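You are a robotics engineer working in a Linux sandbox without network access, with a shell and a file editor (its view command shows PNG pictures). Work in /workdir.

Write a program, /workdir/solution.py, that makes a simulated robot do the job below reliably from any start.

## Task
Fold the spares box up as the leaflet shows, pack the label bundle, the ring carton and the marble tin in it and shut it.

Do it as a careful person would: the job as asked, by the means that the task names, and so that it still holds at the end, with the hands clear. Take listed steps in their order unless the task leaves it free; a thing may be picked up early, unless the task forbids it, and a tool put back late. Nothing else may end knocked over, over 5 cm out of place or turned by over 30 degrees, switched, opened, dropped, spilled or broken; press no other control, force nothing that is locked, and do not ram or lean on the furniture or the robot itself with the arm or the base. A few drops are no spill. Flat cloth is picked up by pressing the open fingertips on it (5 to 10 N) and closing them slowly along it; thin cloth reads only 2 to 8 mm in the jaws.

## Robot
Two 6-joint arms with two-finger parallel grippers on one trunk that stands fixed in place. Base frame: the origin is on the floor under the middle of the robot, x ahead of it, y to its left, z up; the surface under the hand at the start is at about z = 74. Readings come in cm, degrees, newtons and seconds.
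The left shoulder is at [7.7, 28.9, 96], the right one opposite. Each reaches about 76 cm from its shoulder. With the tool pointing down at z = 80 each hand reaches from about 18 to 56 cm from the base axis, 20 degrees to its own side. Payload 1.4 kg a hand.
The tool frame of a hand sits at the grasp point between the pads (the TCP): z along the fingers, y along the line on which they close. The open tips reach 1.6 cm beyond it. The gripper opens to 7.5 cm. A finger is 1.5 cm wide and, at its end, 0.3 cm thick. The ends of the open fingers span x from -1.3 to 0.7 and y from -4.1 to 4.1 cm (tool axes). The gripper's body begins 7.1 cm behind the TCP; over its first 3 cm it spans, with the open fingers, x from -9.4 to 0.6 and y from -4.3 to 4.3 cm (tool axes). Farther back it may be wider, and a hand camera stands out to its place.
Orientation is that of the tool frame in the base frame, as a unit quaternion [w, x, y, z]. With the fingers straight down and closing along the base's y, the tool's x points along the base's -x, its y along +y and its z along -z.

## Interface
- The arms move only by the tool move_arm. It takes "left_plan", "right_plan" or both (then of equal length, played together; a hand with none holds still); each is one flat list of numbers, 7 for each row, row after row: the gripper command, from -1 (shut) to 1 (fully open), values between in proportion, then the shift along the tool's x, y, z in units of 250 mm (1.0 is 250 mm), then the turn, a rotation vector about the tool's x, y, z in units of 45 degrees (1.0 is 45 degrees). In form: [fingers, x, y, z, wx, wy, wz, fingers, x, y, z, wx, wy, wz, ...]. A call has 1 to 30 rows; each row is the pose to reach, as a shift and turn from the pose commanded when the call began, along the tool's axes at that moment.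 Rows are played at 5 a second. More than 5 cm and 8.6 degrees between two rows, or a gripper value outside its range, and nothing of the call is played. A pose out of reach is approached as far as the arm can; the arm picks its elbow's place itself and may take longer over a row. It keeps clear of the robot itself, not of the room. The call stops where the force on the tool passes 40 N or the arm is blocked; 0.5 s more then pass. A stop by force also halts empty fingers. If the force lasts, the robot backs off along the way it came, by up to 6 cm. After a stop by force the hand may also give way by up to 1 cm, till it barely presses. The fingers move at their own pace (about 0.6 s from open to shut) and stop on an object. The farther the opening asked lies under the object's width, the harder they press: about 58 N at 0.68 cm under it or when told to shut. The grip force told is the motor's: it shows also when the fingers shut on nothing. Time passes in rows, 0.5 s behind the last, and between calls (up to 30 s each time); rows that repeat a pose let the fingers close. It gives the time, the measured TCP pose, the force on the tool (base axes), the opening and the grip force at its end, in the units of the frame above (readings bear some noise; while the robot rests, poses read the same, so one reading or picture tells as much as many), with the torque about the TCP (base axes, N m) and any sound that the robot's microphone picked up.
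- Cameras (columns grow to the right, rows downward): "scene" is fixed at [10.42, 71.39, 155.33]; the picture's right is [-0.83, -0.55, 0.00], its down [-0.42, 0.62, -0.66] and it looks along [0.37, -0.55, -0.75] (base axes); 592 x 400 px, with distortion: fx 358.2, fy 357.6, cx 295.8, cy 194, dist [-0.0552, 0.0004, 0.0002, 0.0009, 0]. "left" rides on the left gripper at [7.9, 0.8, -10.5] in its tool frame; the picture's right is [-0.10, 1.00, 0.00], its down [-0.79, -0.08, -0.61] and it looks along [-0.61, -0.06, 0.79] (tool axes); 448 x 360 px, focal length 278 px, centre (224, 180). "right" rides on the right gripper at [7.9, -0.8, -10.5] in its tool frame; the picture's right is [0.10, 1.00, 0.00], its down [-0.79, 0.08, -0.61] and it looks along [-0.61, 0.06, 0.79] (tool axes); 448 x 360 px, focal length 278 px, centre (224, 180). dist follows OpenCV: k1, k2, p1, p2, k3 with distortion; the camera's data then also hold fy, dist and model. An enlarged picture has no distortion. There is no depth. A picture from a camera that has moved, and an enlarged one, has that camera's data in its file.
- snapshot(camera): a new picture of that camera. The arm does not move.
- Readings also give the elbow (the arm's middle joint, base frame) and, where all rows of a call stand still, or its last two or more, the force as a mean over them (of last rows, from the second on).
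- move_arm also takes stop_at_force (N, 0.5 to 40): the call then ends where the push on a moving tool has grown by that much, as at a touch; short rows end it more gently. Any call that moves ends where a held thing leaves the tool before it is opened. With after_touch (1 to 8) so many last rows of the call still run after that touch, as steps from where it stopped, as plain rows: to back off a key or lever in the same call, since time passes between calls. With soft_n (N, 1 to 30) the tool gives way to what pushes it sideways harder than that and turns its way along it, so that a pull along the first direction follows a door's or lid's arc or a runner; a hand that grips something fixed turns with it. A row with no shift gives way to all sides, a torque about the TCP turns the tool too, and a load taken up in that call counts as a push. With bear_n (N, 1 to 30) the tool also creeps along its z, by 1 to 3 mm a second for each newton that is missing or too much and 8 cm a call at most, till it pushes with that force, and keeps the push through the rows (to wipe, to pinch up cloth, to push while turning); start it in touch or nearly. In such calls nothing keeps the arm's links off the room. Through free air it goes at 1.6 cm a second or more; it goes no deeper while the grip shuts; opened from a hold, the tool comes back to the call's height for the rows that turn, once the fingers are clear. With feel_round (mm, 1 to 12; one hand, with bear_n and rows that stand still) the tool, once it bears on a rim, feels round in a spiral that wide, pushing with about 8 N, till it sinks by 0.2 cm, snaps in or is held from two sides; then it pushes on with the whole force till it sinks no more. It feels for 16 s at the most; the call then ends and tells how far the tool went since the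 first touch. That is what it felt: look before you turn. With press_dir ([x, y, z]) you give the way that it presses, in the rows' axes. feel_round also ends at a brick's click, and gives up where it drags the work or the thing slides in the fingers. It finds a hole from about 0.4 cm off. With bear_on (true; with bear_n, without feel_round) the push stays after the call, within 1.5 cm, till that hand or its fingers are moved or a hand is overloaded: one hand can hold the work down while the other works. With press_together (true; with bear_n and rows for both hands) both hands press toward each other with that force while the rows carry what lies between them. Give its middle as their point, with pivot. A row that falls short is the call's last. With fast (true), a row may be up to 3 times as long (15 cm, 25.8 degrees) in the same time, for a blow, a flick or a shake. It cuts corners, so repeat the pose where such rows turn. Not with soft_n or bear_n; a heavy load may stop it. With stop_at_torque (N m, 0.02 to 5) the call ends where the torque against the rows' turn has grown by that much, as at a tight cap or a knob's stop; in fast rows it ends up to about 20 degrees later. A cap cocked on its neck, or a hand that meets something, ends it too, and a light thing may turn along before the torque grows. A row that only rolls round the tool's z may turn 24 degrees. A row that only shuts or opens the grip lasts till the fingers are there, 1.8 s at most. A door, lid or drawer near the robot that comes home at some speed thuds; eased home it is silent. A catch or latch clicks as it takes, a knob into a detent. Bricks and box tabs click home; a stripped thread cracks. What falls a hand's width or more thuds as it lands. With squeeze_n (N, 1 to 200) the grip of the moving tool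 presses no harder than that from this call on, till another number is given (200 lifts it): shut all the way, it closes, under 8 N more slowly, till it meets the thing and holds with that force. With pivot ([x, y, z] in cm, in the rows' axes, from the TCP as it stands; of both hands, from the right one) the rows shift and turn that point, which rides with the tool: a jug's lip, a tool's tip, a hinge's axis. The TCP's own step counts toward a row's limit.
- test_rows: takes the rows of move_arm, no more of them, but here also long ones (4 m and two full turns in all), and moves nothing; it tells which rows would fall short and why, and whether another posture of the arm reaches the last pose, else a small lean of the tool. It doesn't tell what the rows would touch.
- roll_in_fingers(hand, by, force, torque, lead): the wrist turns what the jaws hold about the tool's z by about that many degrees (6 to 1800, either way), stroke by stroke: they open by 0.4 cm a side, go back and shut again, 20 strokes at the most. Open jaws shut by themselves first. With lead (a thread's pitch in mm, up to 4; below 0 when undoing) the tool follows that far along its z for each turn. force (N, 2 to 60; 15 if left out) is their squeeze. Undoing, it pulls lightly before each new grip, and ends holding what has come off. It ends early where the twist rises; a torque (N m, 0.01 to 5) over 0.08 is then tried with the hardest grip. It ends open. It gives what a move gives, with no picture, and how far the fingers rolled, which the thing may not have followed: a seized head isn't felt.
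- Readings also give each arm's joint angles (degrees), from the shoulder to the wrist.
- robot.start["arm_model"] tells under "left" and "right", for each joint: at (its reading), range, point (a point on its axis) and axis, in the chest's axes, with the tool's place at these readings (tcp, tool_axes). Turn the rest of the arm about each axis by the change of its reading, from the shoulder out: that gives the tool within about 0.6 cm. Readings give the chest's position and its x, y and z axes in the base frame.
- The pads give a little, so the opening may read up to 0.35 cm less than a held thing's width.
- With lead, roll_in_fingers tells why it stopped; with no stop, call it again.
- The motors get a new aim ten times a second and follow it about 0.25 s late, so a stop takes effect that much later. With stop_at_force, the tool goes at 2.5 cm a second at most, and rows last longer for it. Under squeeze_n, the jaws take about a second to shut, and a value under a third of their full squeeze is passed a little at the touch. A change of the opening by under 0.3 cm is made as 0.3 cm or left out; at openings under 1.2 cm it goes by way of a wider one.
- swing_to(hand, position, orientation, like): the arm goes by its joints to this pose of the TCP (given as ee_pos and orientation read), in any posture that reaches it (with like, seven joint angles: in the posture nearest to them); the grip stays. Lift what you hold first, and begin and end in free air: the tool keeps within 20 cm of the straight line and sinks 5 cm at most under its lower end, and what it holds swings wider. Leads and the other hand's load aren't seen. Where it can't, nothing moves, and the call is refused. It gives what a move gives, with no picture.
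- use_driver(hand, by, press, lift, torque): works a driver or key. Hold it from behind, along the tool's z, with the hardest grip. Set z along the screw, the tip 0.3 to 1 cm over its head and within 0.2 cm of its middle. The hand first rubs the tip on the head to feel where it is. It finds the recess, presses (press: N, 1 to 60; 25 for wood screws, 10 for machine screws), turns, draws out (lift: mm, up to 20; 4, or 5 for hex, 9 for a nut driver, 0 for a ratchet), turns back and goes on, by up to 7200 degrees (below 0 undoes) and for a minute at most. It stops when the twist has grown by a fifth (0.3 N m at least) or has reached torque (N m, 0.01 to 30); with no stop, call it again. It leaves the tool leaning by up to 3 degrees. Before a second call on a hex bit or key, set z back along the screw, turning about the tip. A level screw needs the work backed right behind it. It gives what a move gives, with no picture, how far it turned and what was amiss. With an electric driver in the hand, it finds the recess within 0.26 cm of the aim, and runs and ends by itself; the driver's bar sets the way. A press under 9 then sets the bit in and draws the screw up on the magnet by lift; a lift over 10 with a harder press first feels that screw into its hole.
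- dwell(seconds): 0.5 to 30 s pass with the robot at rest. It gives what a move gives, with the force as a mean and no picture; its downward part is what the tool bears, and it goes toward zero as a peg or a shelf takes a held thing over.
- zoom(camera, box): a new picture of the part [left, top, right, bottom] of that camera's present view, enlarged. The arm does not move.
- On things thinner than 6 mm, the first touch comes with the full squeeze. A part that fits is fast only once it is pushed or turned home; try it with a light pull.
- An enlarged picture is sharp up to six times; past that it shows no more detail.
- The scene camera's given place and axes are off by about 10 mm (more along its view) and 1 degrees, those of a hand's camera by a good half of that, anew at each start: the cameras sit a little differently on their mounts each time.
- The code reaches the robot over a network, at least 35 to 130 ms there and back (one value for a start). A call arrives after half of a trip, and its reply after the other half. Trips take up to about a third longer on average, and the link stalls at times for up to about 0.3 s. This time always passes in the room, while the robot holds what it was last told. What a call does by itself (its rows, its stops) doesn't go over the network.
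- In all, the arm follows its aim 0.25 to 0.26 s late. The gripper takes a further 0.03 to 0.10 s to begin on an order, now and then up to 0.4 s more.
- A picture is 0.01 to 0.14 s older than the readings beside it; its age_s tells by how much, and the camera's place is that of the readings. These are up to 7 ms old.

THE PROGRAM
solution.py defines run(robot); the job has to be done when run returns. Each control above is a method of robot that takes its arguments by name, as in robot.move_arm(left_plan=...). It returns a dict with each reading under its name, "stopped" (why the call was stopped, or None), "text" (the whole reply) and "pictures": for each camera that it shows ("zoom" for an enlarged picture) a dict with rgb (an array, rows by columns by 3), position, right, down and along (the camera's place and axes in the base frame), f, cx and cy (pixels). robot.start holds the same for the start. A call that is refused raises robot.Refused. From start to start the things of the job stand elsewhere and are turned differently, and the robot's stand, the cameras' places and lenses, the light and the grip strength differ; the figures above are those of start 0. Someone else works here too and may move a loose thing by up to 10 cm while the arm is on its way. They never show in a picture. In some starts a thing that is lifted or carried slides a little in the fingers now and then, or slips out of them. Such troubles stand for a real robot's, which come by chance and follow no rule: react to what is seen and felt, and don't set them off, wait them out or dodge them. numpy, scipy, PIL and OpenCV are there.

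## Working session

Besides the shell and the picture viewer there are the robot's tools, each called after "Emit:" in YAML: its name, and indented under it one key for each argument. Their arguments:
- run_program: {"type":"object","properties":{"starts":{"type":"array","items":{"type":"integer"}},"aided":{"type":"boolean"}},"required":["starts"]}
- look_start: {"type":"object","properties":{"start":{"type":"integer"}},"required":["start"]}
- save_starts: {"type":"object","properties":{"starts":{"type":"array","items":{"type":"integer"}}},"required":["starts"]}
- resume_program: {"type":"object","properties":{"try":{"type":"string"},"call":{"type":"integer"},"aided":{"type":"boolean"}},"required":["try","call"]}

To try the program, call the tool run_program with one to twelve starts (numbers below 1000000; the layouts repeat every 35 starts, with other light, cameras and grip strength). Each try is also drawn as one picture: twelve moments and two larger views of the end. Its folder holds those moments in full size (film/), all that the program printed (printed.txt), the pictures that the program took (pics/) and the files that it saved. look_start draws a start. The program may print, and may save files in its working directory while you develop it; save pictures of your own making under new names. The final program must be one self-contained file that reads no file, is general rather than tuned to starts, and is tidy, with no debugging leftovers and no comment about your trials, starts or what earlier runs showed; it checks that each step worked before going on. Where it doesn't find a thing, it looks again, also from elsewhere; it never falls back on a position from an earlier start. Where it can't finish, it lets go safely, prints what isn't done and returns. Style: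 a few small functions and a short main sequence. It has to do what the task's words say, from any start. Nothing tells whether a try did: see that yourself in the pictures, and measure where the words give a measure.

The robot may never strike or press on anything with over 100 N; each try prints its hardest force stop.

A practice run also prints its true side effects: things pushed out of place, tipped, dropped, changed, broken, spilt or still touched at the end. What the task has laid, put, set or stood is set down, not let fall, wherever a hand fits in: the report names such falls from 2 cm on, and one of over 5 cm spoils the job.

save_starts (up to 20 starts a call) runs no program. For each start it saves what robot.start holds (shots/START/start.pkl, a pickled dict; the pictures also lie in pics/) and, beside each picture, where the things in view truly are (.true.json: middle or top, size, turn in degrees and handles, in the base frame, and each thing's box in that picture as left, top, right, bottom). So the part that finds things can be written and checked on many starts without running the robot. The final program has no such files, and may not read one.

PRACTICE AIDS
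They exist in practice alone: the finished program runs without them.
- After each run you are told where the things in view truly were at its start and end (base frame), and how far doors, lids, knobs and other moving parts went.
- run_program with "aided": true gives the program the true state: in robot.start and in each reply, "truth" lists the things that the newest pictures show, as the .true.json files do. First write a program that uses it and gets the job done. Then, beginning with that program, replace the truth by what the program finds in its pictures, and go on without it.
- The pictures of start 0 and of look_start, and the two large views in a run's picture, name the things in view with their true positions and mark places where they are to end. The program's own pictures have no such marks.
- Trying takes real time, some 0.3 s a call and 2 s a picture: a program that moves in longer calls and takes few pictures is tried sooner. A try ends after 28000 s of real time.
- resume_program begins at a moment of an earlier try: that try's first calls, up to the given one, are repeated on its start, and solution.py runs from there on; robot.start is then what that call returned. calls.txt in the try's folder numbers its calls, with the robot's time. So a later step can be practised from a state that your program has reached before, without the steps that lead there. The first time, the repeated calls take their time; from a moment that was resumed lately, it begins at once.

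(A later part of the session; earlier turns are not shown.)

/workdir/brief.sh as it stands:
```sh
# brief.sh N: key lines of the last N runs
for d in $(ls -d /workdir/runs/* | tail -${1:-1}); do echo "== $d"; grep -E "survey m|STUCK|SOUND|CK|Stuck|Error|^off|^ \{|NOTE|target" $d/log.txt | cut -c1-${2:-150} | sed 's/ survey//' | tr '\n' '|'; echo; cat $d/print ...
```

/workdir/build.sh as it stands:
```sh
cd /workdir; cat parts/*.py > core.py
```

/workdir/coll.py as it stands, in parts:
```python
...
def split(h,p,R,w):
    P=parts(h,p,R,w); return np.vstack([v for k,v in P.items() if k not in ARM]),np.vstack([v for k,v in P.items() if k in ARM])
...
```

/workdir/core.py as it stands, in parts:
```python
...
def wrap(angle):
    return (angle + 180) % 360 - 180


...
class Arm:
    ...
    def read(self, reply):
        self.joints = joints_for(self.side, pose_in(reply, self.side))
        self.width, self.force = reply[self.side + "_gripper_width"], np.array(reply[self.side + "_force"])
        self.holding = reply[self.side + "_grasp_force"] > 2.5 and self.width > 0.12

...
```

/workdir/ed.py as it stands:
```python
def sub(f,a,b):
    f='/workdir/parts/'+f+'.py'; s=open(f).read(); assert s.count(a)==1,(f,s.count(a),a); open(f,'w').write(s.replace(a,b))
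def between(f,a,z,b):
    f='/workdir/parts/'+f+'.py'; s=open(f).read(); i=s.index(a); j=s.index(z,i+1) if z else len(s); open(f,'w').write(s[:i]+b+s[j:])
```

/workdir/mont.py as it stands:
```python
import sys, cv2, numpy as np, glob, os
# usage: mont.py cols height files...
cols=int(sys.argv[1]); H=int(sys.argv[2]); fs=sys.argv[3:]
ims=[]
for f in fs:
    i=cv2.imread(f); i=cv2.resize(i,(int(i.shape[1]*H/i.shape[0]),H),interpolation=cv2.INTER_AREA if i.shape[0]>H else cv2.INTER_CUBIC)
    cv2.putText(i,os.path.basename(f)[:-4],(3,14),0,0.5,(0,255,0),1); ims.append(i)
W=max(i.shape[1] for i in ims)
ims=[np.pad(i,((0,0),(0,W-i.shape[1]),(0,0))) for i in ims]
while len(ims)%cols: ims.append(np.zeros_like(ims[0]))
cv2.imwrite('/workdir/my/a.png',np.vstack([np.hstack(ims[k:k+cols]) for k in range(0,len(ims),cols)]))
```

View /workdir/my/a.png

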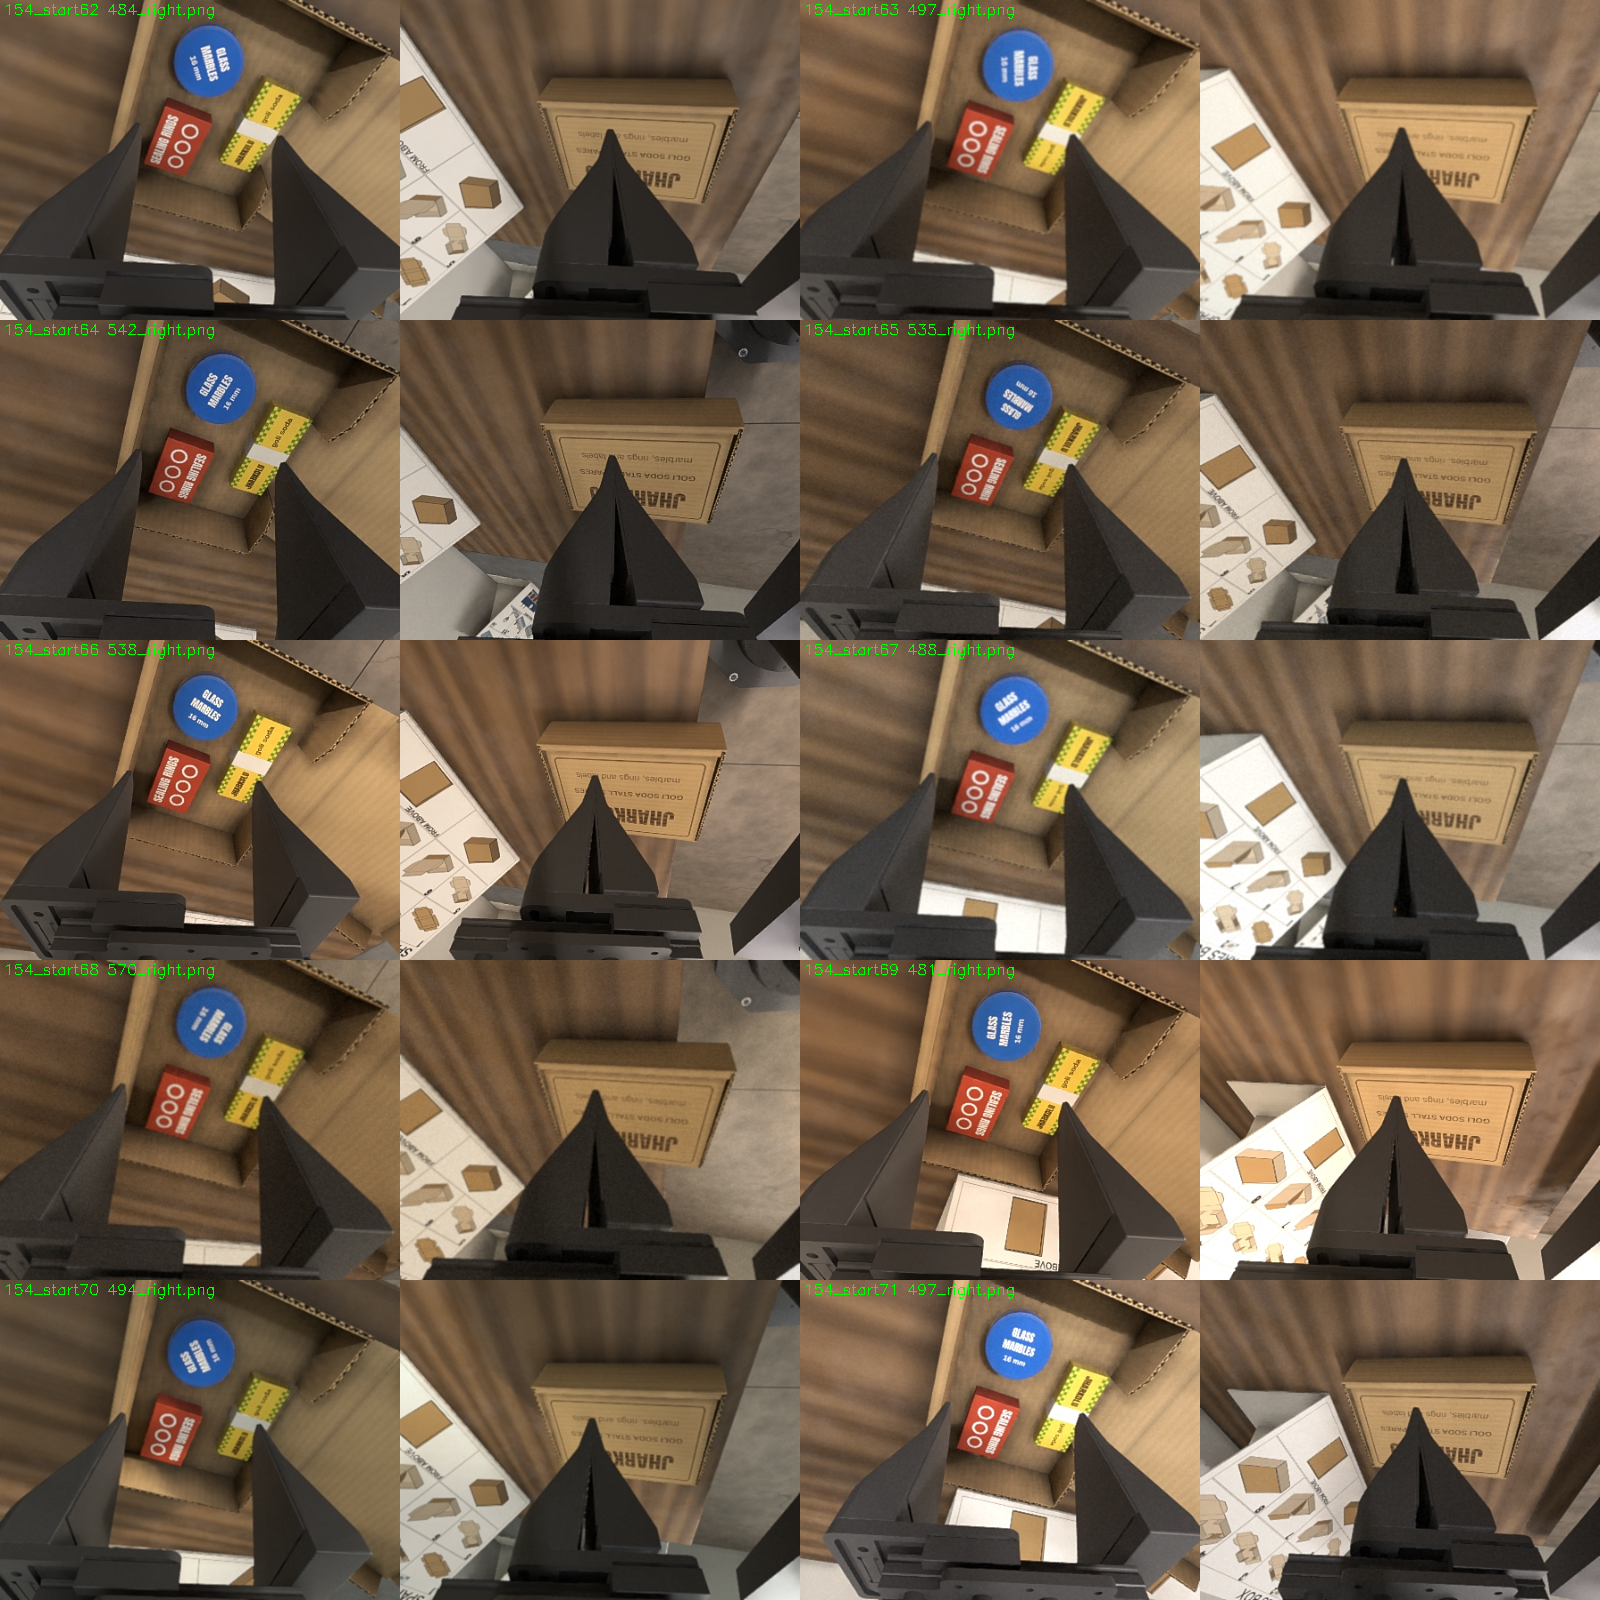

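```bash
cd /workdir && cat parts/7_pack.py | sed -n '150,244p'; for s in 63 64 65 66 69; do echo == $s; grep -n -v "move_arm$\|snapshot$\|dwell$" runs/154_start$s/calls.txt | cut -c1-120 | head -8; done
```

```text
        stages = [shift for share in SHARES for shift in (share * shifts[one], shifts[one] - share * shifts[other])]
        passing, apart = reduce(np.minimum, [gap(places, one, other, shift, 0) for shift in stages]), gap(places, one, other, stages[-1])
        total = total + np.interp(apart, (-10, 0.6, 2.2), (300, 10, 0)) + 12 * np.maximum(1.2 - passing, 0)
    best = np.unravel_index(total.argmin(), total.shape)
    return [(thing, own[k]) for thing, (own, _), k in zip(things, options, best) if k]


def drag(bench, thing, place, shift):
    """Draw a thing along under the shut fingers, whose backs are turned away from a standing front wall."""
    def posture(arm, point):
        return turn((0, np.interp(point[0], (22, 29), (20, 0)), 0)) @ reaching(arm, point, 120 if beside_wall else 275, margin=12)

    target = place.t + shift
    beside_wall = bent_by(bench, "front") > 45 and max(place.t[1], target[1]) > bench.box.t[1] - 17
    thing, place = look_closely(bench, thing, place, posture(bench.right, place.t + 2 * UP))
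    spot = place.R.T @ heading(bearing(place.t - SHOULDER["right"])) * 0.9 + thing.height * UP
    slide(bench, {bench.right: spot}, place, Frame(place.R, target), posture=posture, press=5)


def rearrange(bench, places, needed, awkward=None):
    """Make the next drag toward all things lying well, with room for the fingers; tells whether there was one to make."""
    misplaced = [thing for thing, place in places.items() if thing is awkward or not lies_well(bench, thing, place, needed)]
    if misplaced or any(gap(places, *pair) < 0.1 for pair in combinations(places, 2)):
        for thing, shift in plan_drags(bench, places, needed, misplaced)[:1]:
            tried(bench, drag, bench, thing, places[thing], shift)
            return True
    return False


def clear_table(bench):
    """Draw the three things to where they can be gripped, out of the way of the blank and of its path to the tray's place."""
    def needed(points):
        return any(within(bench.box.toward(tray_place(bench), share).inv(points), margin).any()
                   for share, margin in ((0, 0), (0.33, 0.8), (0.67, 0.8), (1, 2.8)))

    for attempt in range(8):
        if not rearrange(bench, look_for(bench, THINGS), needed):
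            break
    park(bench, bench.right)


def pick(bench, thing, place):
    """Grip a thing gently, across its width."""
    arm = bench.right
    thing, place = look_closely(bench, thing, place, grip_for(arm, thing, place))
    R, width = grip_for(arm, thing, place), min(thing.width + 2.9, OPEN)
    if R is None:
        raise Stuck(f"the {thing.name} can't be gripped where it lies")
    bench.move(arm, way(place.t + (thing.height + 3.5) * UP, R, width), way(place.t + (thing.height + 1.2) * UP, R, width, step=0.9))
    aim = place.t + (place.t - arm.tip()) * (1, 1, 0)
    for height, highest in ((thing.height - 1.1, thing.height - 0.6), (0.1, 1.1)):
        bench.move(arm, *[way(aim + height * UP, R, width, push=-1.5 * UP, step=0.9)] * 2)
        if arm.tip()[2] > TABLE + highest:
            raise Stuck(f"the fingers don't get down beside the {thing.name}")
    bench.move(arm, way(place.t, R, width))
    bench.grip(arm, 10)
    if abs(arm.width - thing.width) > 0.8:
        raise Stuck(f"the {thing.name} isn't in the fingers")


def put(bench, thing):
    """Carry the gripped thing over the wall, set it down on the box's floor and let it go."""
    arm, (x, y, roll) = bench.right, thing.spot
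    spot, R = bench.box(x, y, CARD), bench.box.R @ pointing(roll, GRIP_LEAN, roll + 180)
    bench.move(arm, Way(Frame(t=LIFT * UP) @ arm.goal.tool, 0, step=1.6), way(spot + 7.2 * UP, R, 0, step=2))
    bench.move(arm, way(spot + 1.5 * UP, R, 0, step=1.2), *[way(spot, R, 0, push=-2 * UP, step=0.5)] * 3)
    width = arm.width + 1.3
    bench.move(arm, *[way(spot, R, width)] * 4, way(spot + 3 * UP, R, width, step=1), way(spot + 9 * UP, R, width), squeeze_n=200)


def is_packed(bench, thing):
    """Look into the box, and tell whether the thing lies there."""
    bench.move(bench.right, way(bench.box(-3, -2, 11), bench.box.R @ pointing(195), step=3))
    picture = bench.look(bench.right)
    places = [(stance, find_thing(picture, stance, 0.7)) for stance in stances(thing)]
    return any(place and np.all(abs(bench.box.inv(place(outline(stance)))[:, :2] - (0, 0.6)) < (9.2, 7.0)) for stance, place in places)


def pack(bench, thing):
    """Put a thing into the box or, if it can't be taken where it lies, make room for that."""
    def needed(points):
        return within(bench.box.inv(points), 2.5)[0].any()

    park(bench, bench.left)
    place = look_for(bench, [thing]).get(thing)
    if place is None:
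        raise Stuck(f"the {thing.name} wasn't found")
    inside = within(bench.box.inv([place.t]))[0].all()
    if (inside or lies_well(bench, thing, place, needed)) and tried(bench, pick, bench, thing, place):
        put(bench, thing)
    elif not inside:
        places = look_for(bench, THINGS[THINGS.index(thing):])
        rearrange(bench, places, needed, thing if thing in places and np.linalg.norm(places[thing].t - place.t) < 1.5 else None)


== 63
== 64
257:257 582.5 s swing_to
258:258 583.3 s swing_to
== 65
235:235 454.5 s swing_to
236:236 455.3 s swing_to
== 66
222:222 439.9 s swing_to
223:223 440.7 s swing_to
== 69
207:207 491.6 s swing_to
208:208 492.4 s swing_to
```

```bash
cd /workdir && python3 - <<'EOF'
import glob,os,json,re,cv2,numpy as np
rows=[]
for r,c in (('154_start65',235),('154_start66',222)):
    calls=[l.split() for l in open(f'runs/{r}/calls.txt') if l[0].isdigit()]
    snaps=[int(l[0]) for l in calls if l[3] in('snapshot','zoom')]
    P=sorted(f for f in glob.glob(f'runs/{r}/pics/*.png') if not os.path.basename(f).startswith('000'))
    print(r,len(snaps),len(P))
    k=max(i for i,s in enumerate(snaps) if s<c)
    print(snaps[k-1:k+3],[os.path.basename(p) for p in P[k-1:k+3]])
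    rows.append(np.hstack([cv2.resize(cv2.imread(p),(400,320)) for p in P[k-1:k+3]]))
cv2.imwrite('my/a.png',np.vstack(rows))
EOF
for s in 63 64 69; do echo == $s; python3 - <<EOF
import glob,os
P=sorted(os.path.basename(f)[:-4] for f in glob.glob('runs/154_start$s/pics/*.png'))
print(' '.join(P[-34:]))
EOF
done
```

```text
154_start65 127 127
[223, 224, 239, 240] ['261_left.png', '262_right.png', '278_left.png', '279_right.png']
154_start66 125 125
[210, 211, 226, 227] ['249_left.png', '250_right.png', '266_left.png', '267_right.png']
== 63
388_left 389_right 403_left 404_right 406_right 410_right 412_right 423_left 424_right 426_right 428_right 431_right 433_right 435_right 447_left 448_right 450_right 452_right 455_right 457_right 467_right 470_right 472_right 474_right 476_left 477_right 479_right 482_right 484_right 494_left 495_right 497_right 522_left 523_right
== 64
402_right 417_left 418_right 440_left 441_right 455_left 456_right 458_right 461_right 463_right 465_right 476_left 477_right 480_right 482_right 485_right 487_right 498_left 499_right 501_right 503_right 506_right 508_right 519_right 521_left 522_right 524_right 527_right 529_right 539_left 540_right 542_right 567_left 568_right
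== 69
381_left 382_right 384_right 387_right 389_right 391_right 402_left 403_right 406_right 408_right 411_right 413_right 422_right 424_right 426_right 428_right 430_right 432_right 437_left 438_right 441_right 444_right 446_right 457_left 458_right 460_right 462_right 465_right 467_right 478_left 479_right 481_right 506_left 507_right
```

View /workdir/my/a.png

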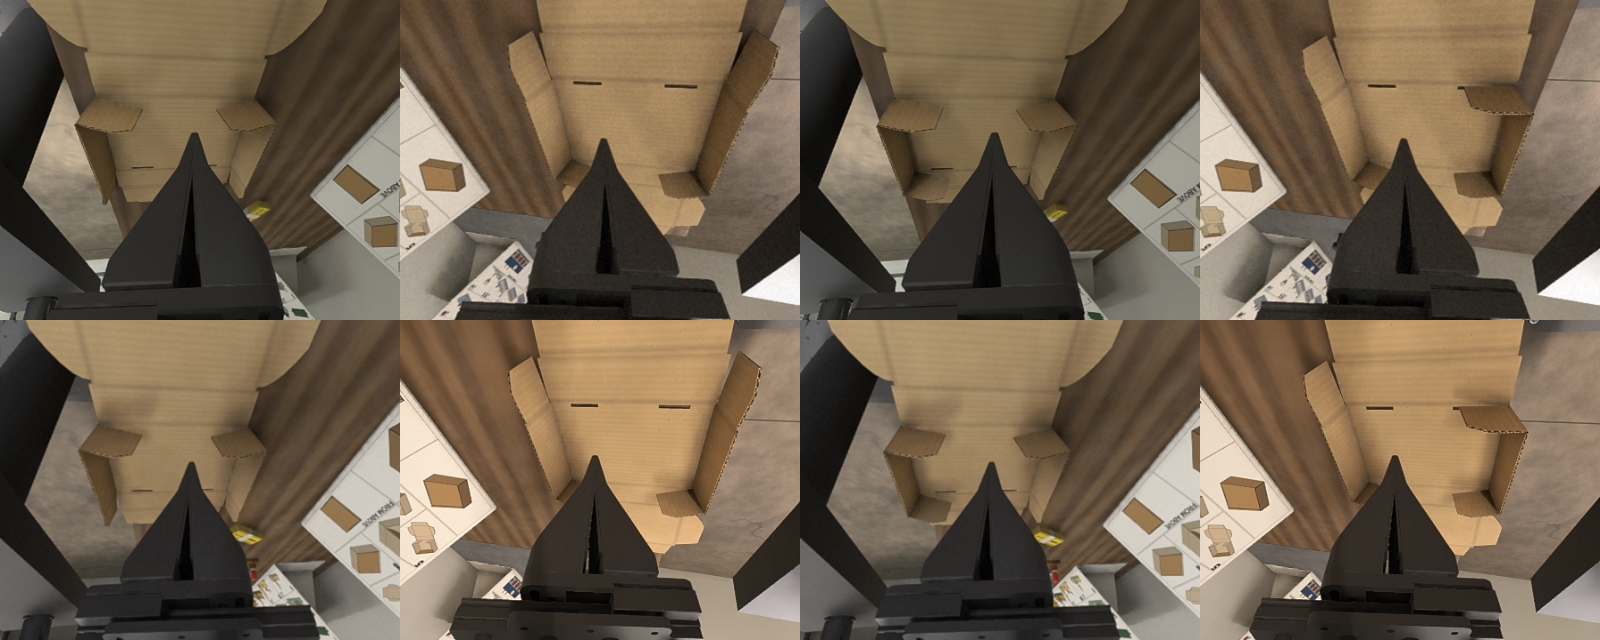

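```bash
cd /workdir && A=runs/154_start63/pics; B=runs/154_start64/pics; C=runs/154_start69/pics; python3 mont.py 5 250 $A/455_right.png $A/457_right.png $A/467_right.png $A/470_right.png $A/484_right.png $B/506_right.png $B/508_right.png $B/519_right.png $B/527_right.png $B/529_right.png $C/411_right.png $C/413_right.png $C/422_right.png $C/424_right.png $C/446_right.png
```

```text
(no output)
```

View /workdir/my/a.png

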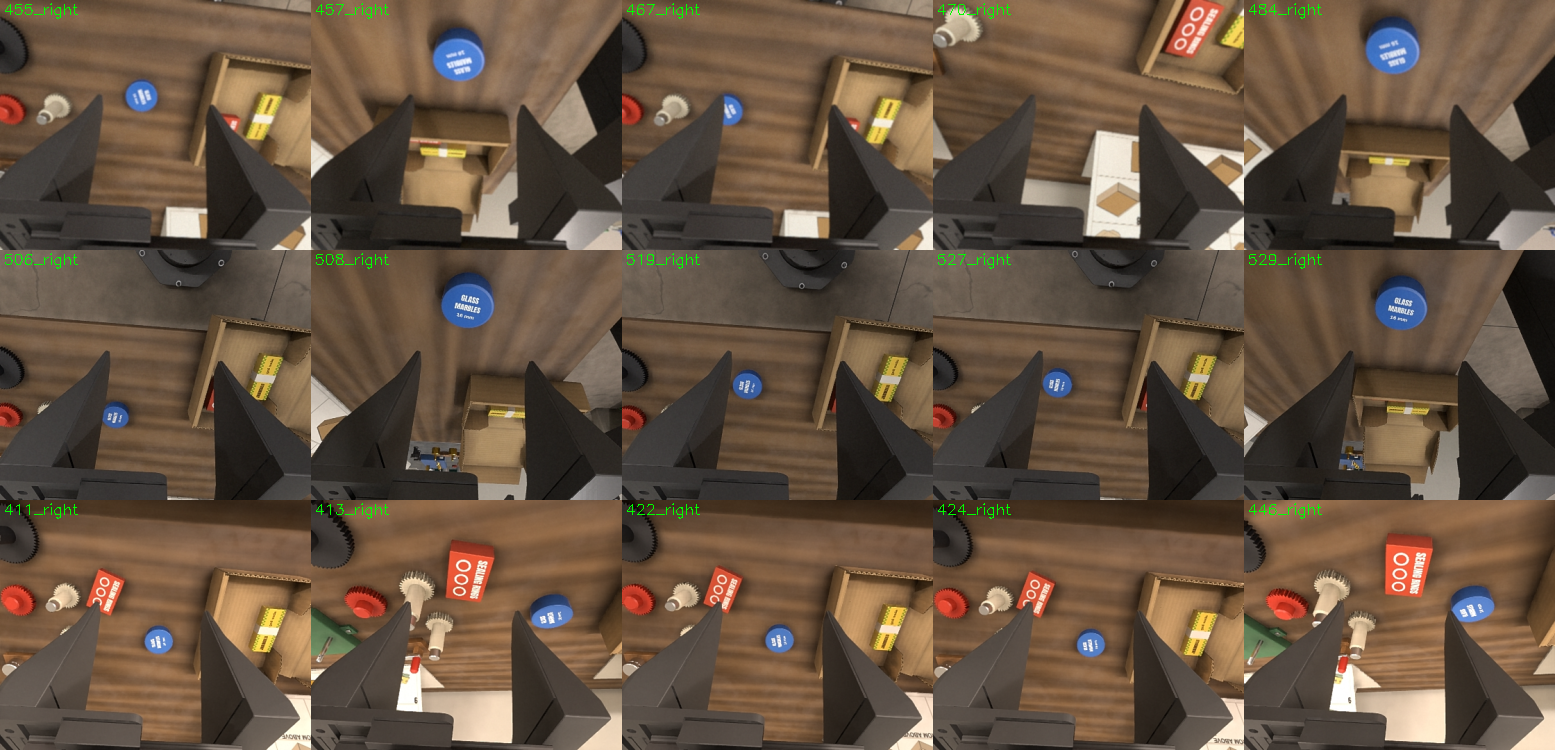

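```bash
cd /workdir && cmp core.py solution.py && wc solution.py && head -30 solution.py && grep -n -i -E "print\(|open\(|pickle|truth|debug|trial|start [0-9]|TODO|imwrite|np\.save|#" solution.py | cut -c1-170 && python3 - <<'EOF'
import ast,re
src=open('/workdir/solution.py').read(); t=ast.parse(src)
names=[n.name for n in ast.walk(t) if isinstance(n,(ast.FunctionDef,ast.ClassDef))]+[x.id for n in t.body if isinstance(n,ast.Assign) for y in n.targets for x in ast.walk(y) if isinstance(x,ast.Name)]
names+=[a.asname or a.name for n in t.body if isinstance(n,(ast.Import,ast.ImportFrom)) for a in n.names]
print('unused:',[n for n in set(names) if len(re.findall(r'\b'+n+r'\b',src))<2])
print('longest functions:',sorted([(n.end_lineno-n.lineno+1,n.name) for n in ast.walk(t) if isinstance(n,ast.FunctionDef)])[-5:])
print('longest line',max(map(len,src.split('\n'))))
EOF
```

```text
 1816 12157 92561 solution.py
"""Fold the spares box as its leaflet shows, pack the three things in it and shut it.

Lengths are in cm, angles in degrees, forces in N. The box frame has its origin under the middle
of the box's floor, x across the box and y toward the lid.
"""
from collections import namedtuple
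from contextlib import suppress
from functools import partial, reduce
from itertools import combinations, islice, product

import cv2
import numpy as np
from scipy.optimize import least_squares
from scipy.spatial.transform import Rotation

TABLE = 74.0
UP = np.array([0.0, 0.0, 1.0])


class Stuck(Exception):
    """A step of the job could not be done."""


# ---------------------------------------------------------------- frames

def turn(vector):
    """The rotation matrix of a rotation vector."""
    return Rotation.from_rotvec(np.radians(vector)).as_matrix()


24:# ---------------------------------------------------------------- frames
81:# ---------------------------------------------------------------- the arms' geometry
137:# ---------------------------------------------------------------- the box's shape
234:# ---------------------------------------------------------------- pictures
389:# ---------------------------------------------------------------- moving the arms
601:# ---------------------------------------------------------------- finding the blank and gauging the arms
762:# ---------------------------------------------------------------- measuring the half-folded box
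904:# ---------------------------------------------------------------- folding
1279:# ---------------------------------------------------------------- the lid
1417:# ---------------------------------------------------------------- the three things
1661:# ---------------------------------------------------------------- the job
1670:            print("While taking the hands clear:", why)
1680:        print("A step was broken off:", why)
1815:        print(f"Not done: {', '.join(open_steps)}.")
unused: ['__call__', 'wrap', '__matmul__']
longest functions: [(20, 'fit_camera'), (20, 'slide'), (21, 'box_panels'), (21, 'pry'), (33, 'solve_flaws')]
longest line 146
```

```bash
cd /workdir && grep -n "def wrap" -A4 parts/*.py; grep -H "" runs/1[3-5]*/printed.txt | grep -v "^runs/[^:]*:$" | sed -E 's/runs\///; s/\/printed.txt//; s/A step was broken off: //; s/; the commanded.*//' | cut -c1-130 | uniq -c | head -60; sed -n 1,148p parts/7_pack.py | grep -n "LIFT\|THINGS =\|Thing(" 
```

```text
parts/1_geo.py:44:def wrap(angle):
parts/1_geo.py-45-    return (angle + 180) % 360 - 180
parts/1_geo.py-46-
parts/1_geo.py-47-
parts/1_geo.py-48-class Frame:
      1 130_start23:stopped in row 4 (right hand): the force on the tool passed its limit at 46 N (the readings are from after the stop)
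      2 130_start23:couldn't slide the box into place
      1 130_start23:a pose was out of reach
      2 130_start23:couldn't slide the box into place
      7 130_start24:the marble tin isn't where it was seen
      1 130_start24:Stopped: couldn't pack the marble tin. Not done: pack the three things, shut the box.
      2 130_start26:a pose was out of reach
      5 130_start27:a pose was out of reach
      1 130_start27:Stopped: couldn't pack the ring carton. Not done: pack the three things, shut the box.
      2 130_start28:stopped in row 10 (right hand): the arm was blocked
      1 135_start23:stopped in row 3 (right hand): the held thing left the tool
      1 135_start28:stopped in row 10 (right hand): the arm was blocked
      1 136_start33:the marble tin wasn't found
      1 136_start33:the label bundle wasn't found
      1 136_start33:Stopped: stopped in row 6 (right hand): the force on the tool passed its limit at 40 N (the readings are from after th
      1 136_start34:stopped in row 13 (right hand): the held thing left the tool
      2 136_start48:stopped in row 12 (right hand): the arm was blocked
      1 136_start48:the inner wall has caught on something
      2 139_start33:stopped in row 14 (right hand): the force on the tool passed its limit at 40 N (the readings are from after the stop)
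      1 141_start35:stopped in row 3 (right hand): the held thing left the tool
      1 141_start35:stopped in row 7 (right hand): the held thing left the tool
      1 141_start36:the marble tin isn't in the fingers
      1 141_start42:stopped in row 4 (right hand): the force on the tool passed its limit at 40 N (the readings are from after the stop)
      2 141_start44:the fingers don't get down beside the label bundle
      2 141_start44:the box isn't made out in the pictures
      1 141_start44:Stopped: the box was lost from sight. Not done: pack the three things, shut the box.
      1 141_start46:the ring carton isn't where it was seen
      1 141_start46:stopped in row 3 (right hand): the force on the tool passed its limit at 50 N (the readings are from after the stop)
      1 141_start46:the ring carton isn't where it was seen
      1 141_start46:the marble tin isn't where it was seen
      1 141_start46:Stopped: couldn't crease the front wall. Not done: roll the front wall over, fold the lid up, pack the three things, s
      1 141_start49:Stopped: couldn't crease the front wall. Not done: roll the front wall over, fold the lid up, pack the three things, s
      1 143_start46:the inner wall has caught on something
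      1 143_start49:stopped in row 10 (right hand): the force on the tool passed its limit at 86 N (the readings are from after the stop)
      1 143_start49:couldn't slide the box into place
      1 143_start49:the arms would meet
      2 146_start50:the box isn't made out in the pictures
      1 146_start50:the box was lost from sight
      2 146_start50:the box isn't made out in the pictures
      1 146_start50:the box was lost from sight
      1 146_start50:Not done: shut the box.
      1 146_start55:the ring carton isn't in the fingers
      1 146_start56:stopped in row 6 (right hand): the arm was blocked
      2 146_start58:couldn't roll the inner wall in till its tabs click
      1 146_start58:Not done: roll the front wall over, fold the lid up, pack the three things, shut the box.
      2 147_start50:the box isn't made out in the pictures
      1 148_start50:the arms would meet
      2 148_start50:the flap doesn't go in
      1 154_start63:the marble tin isn't in the fingers
      1 154_start64:the marble tin isn't in the fingers
      1 154_start65:stopped in row 13 (right hand): the held thing left the tool
      1 154_start66:stopped in row 11 (right hand): the held thing left the tool
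      1 154_start69:the ring carton isn't in the fingers
4:THINGS = (Thing("label bundle", 9.2, 3.7, 1.8, ((-4.4, 6.8, -2.4), (2, 0, -2)), (0, 4.2, 180)),
5:          Thing("ring carton", 7.0, 4.6, 2.1, ((2.2, -3.4, 1.2), (2, -2, 0)), (4.1, -1.7, 180)),
6:          Thing("marble tin", 5.5, 5.5, 2.1, ((-3, 0, 3),), (-4.0, -1.9, 270)))
15:GRIP_LEAN, LIFT = 20, 7.6
97:        tools = [way(place.t + rise * UP, R).tool for rise in (0, LIFT)]
```

```bash
cd /workdir && python3 - <<'EOF'
from ed import *
sub('1_geo','''def wrap(angle):
    return (angle + 180) % 360 - 180


''','')
EOF
sh build.sh && cp core.py solution.py && python3 -c "import solution" && diff core.py tmp/core_154.py; cp core.py tmp/core_155.py; rm -rf tmp/parts_155; cp -r parts tmp/parts_155
```

```text
43a44,47
> def wrap(angle):
>     return (angle + 180) % 360 - 180
> 
> 
```

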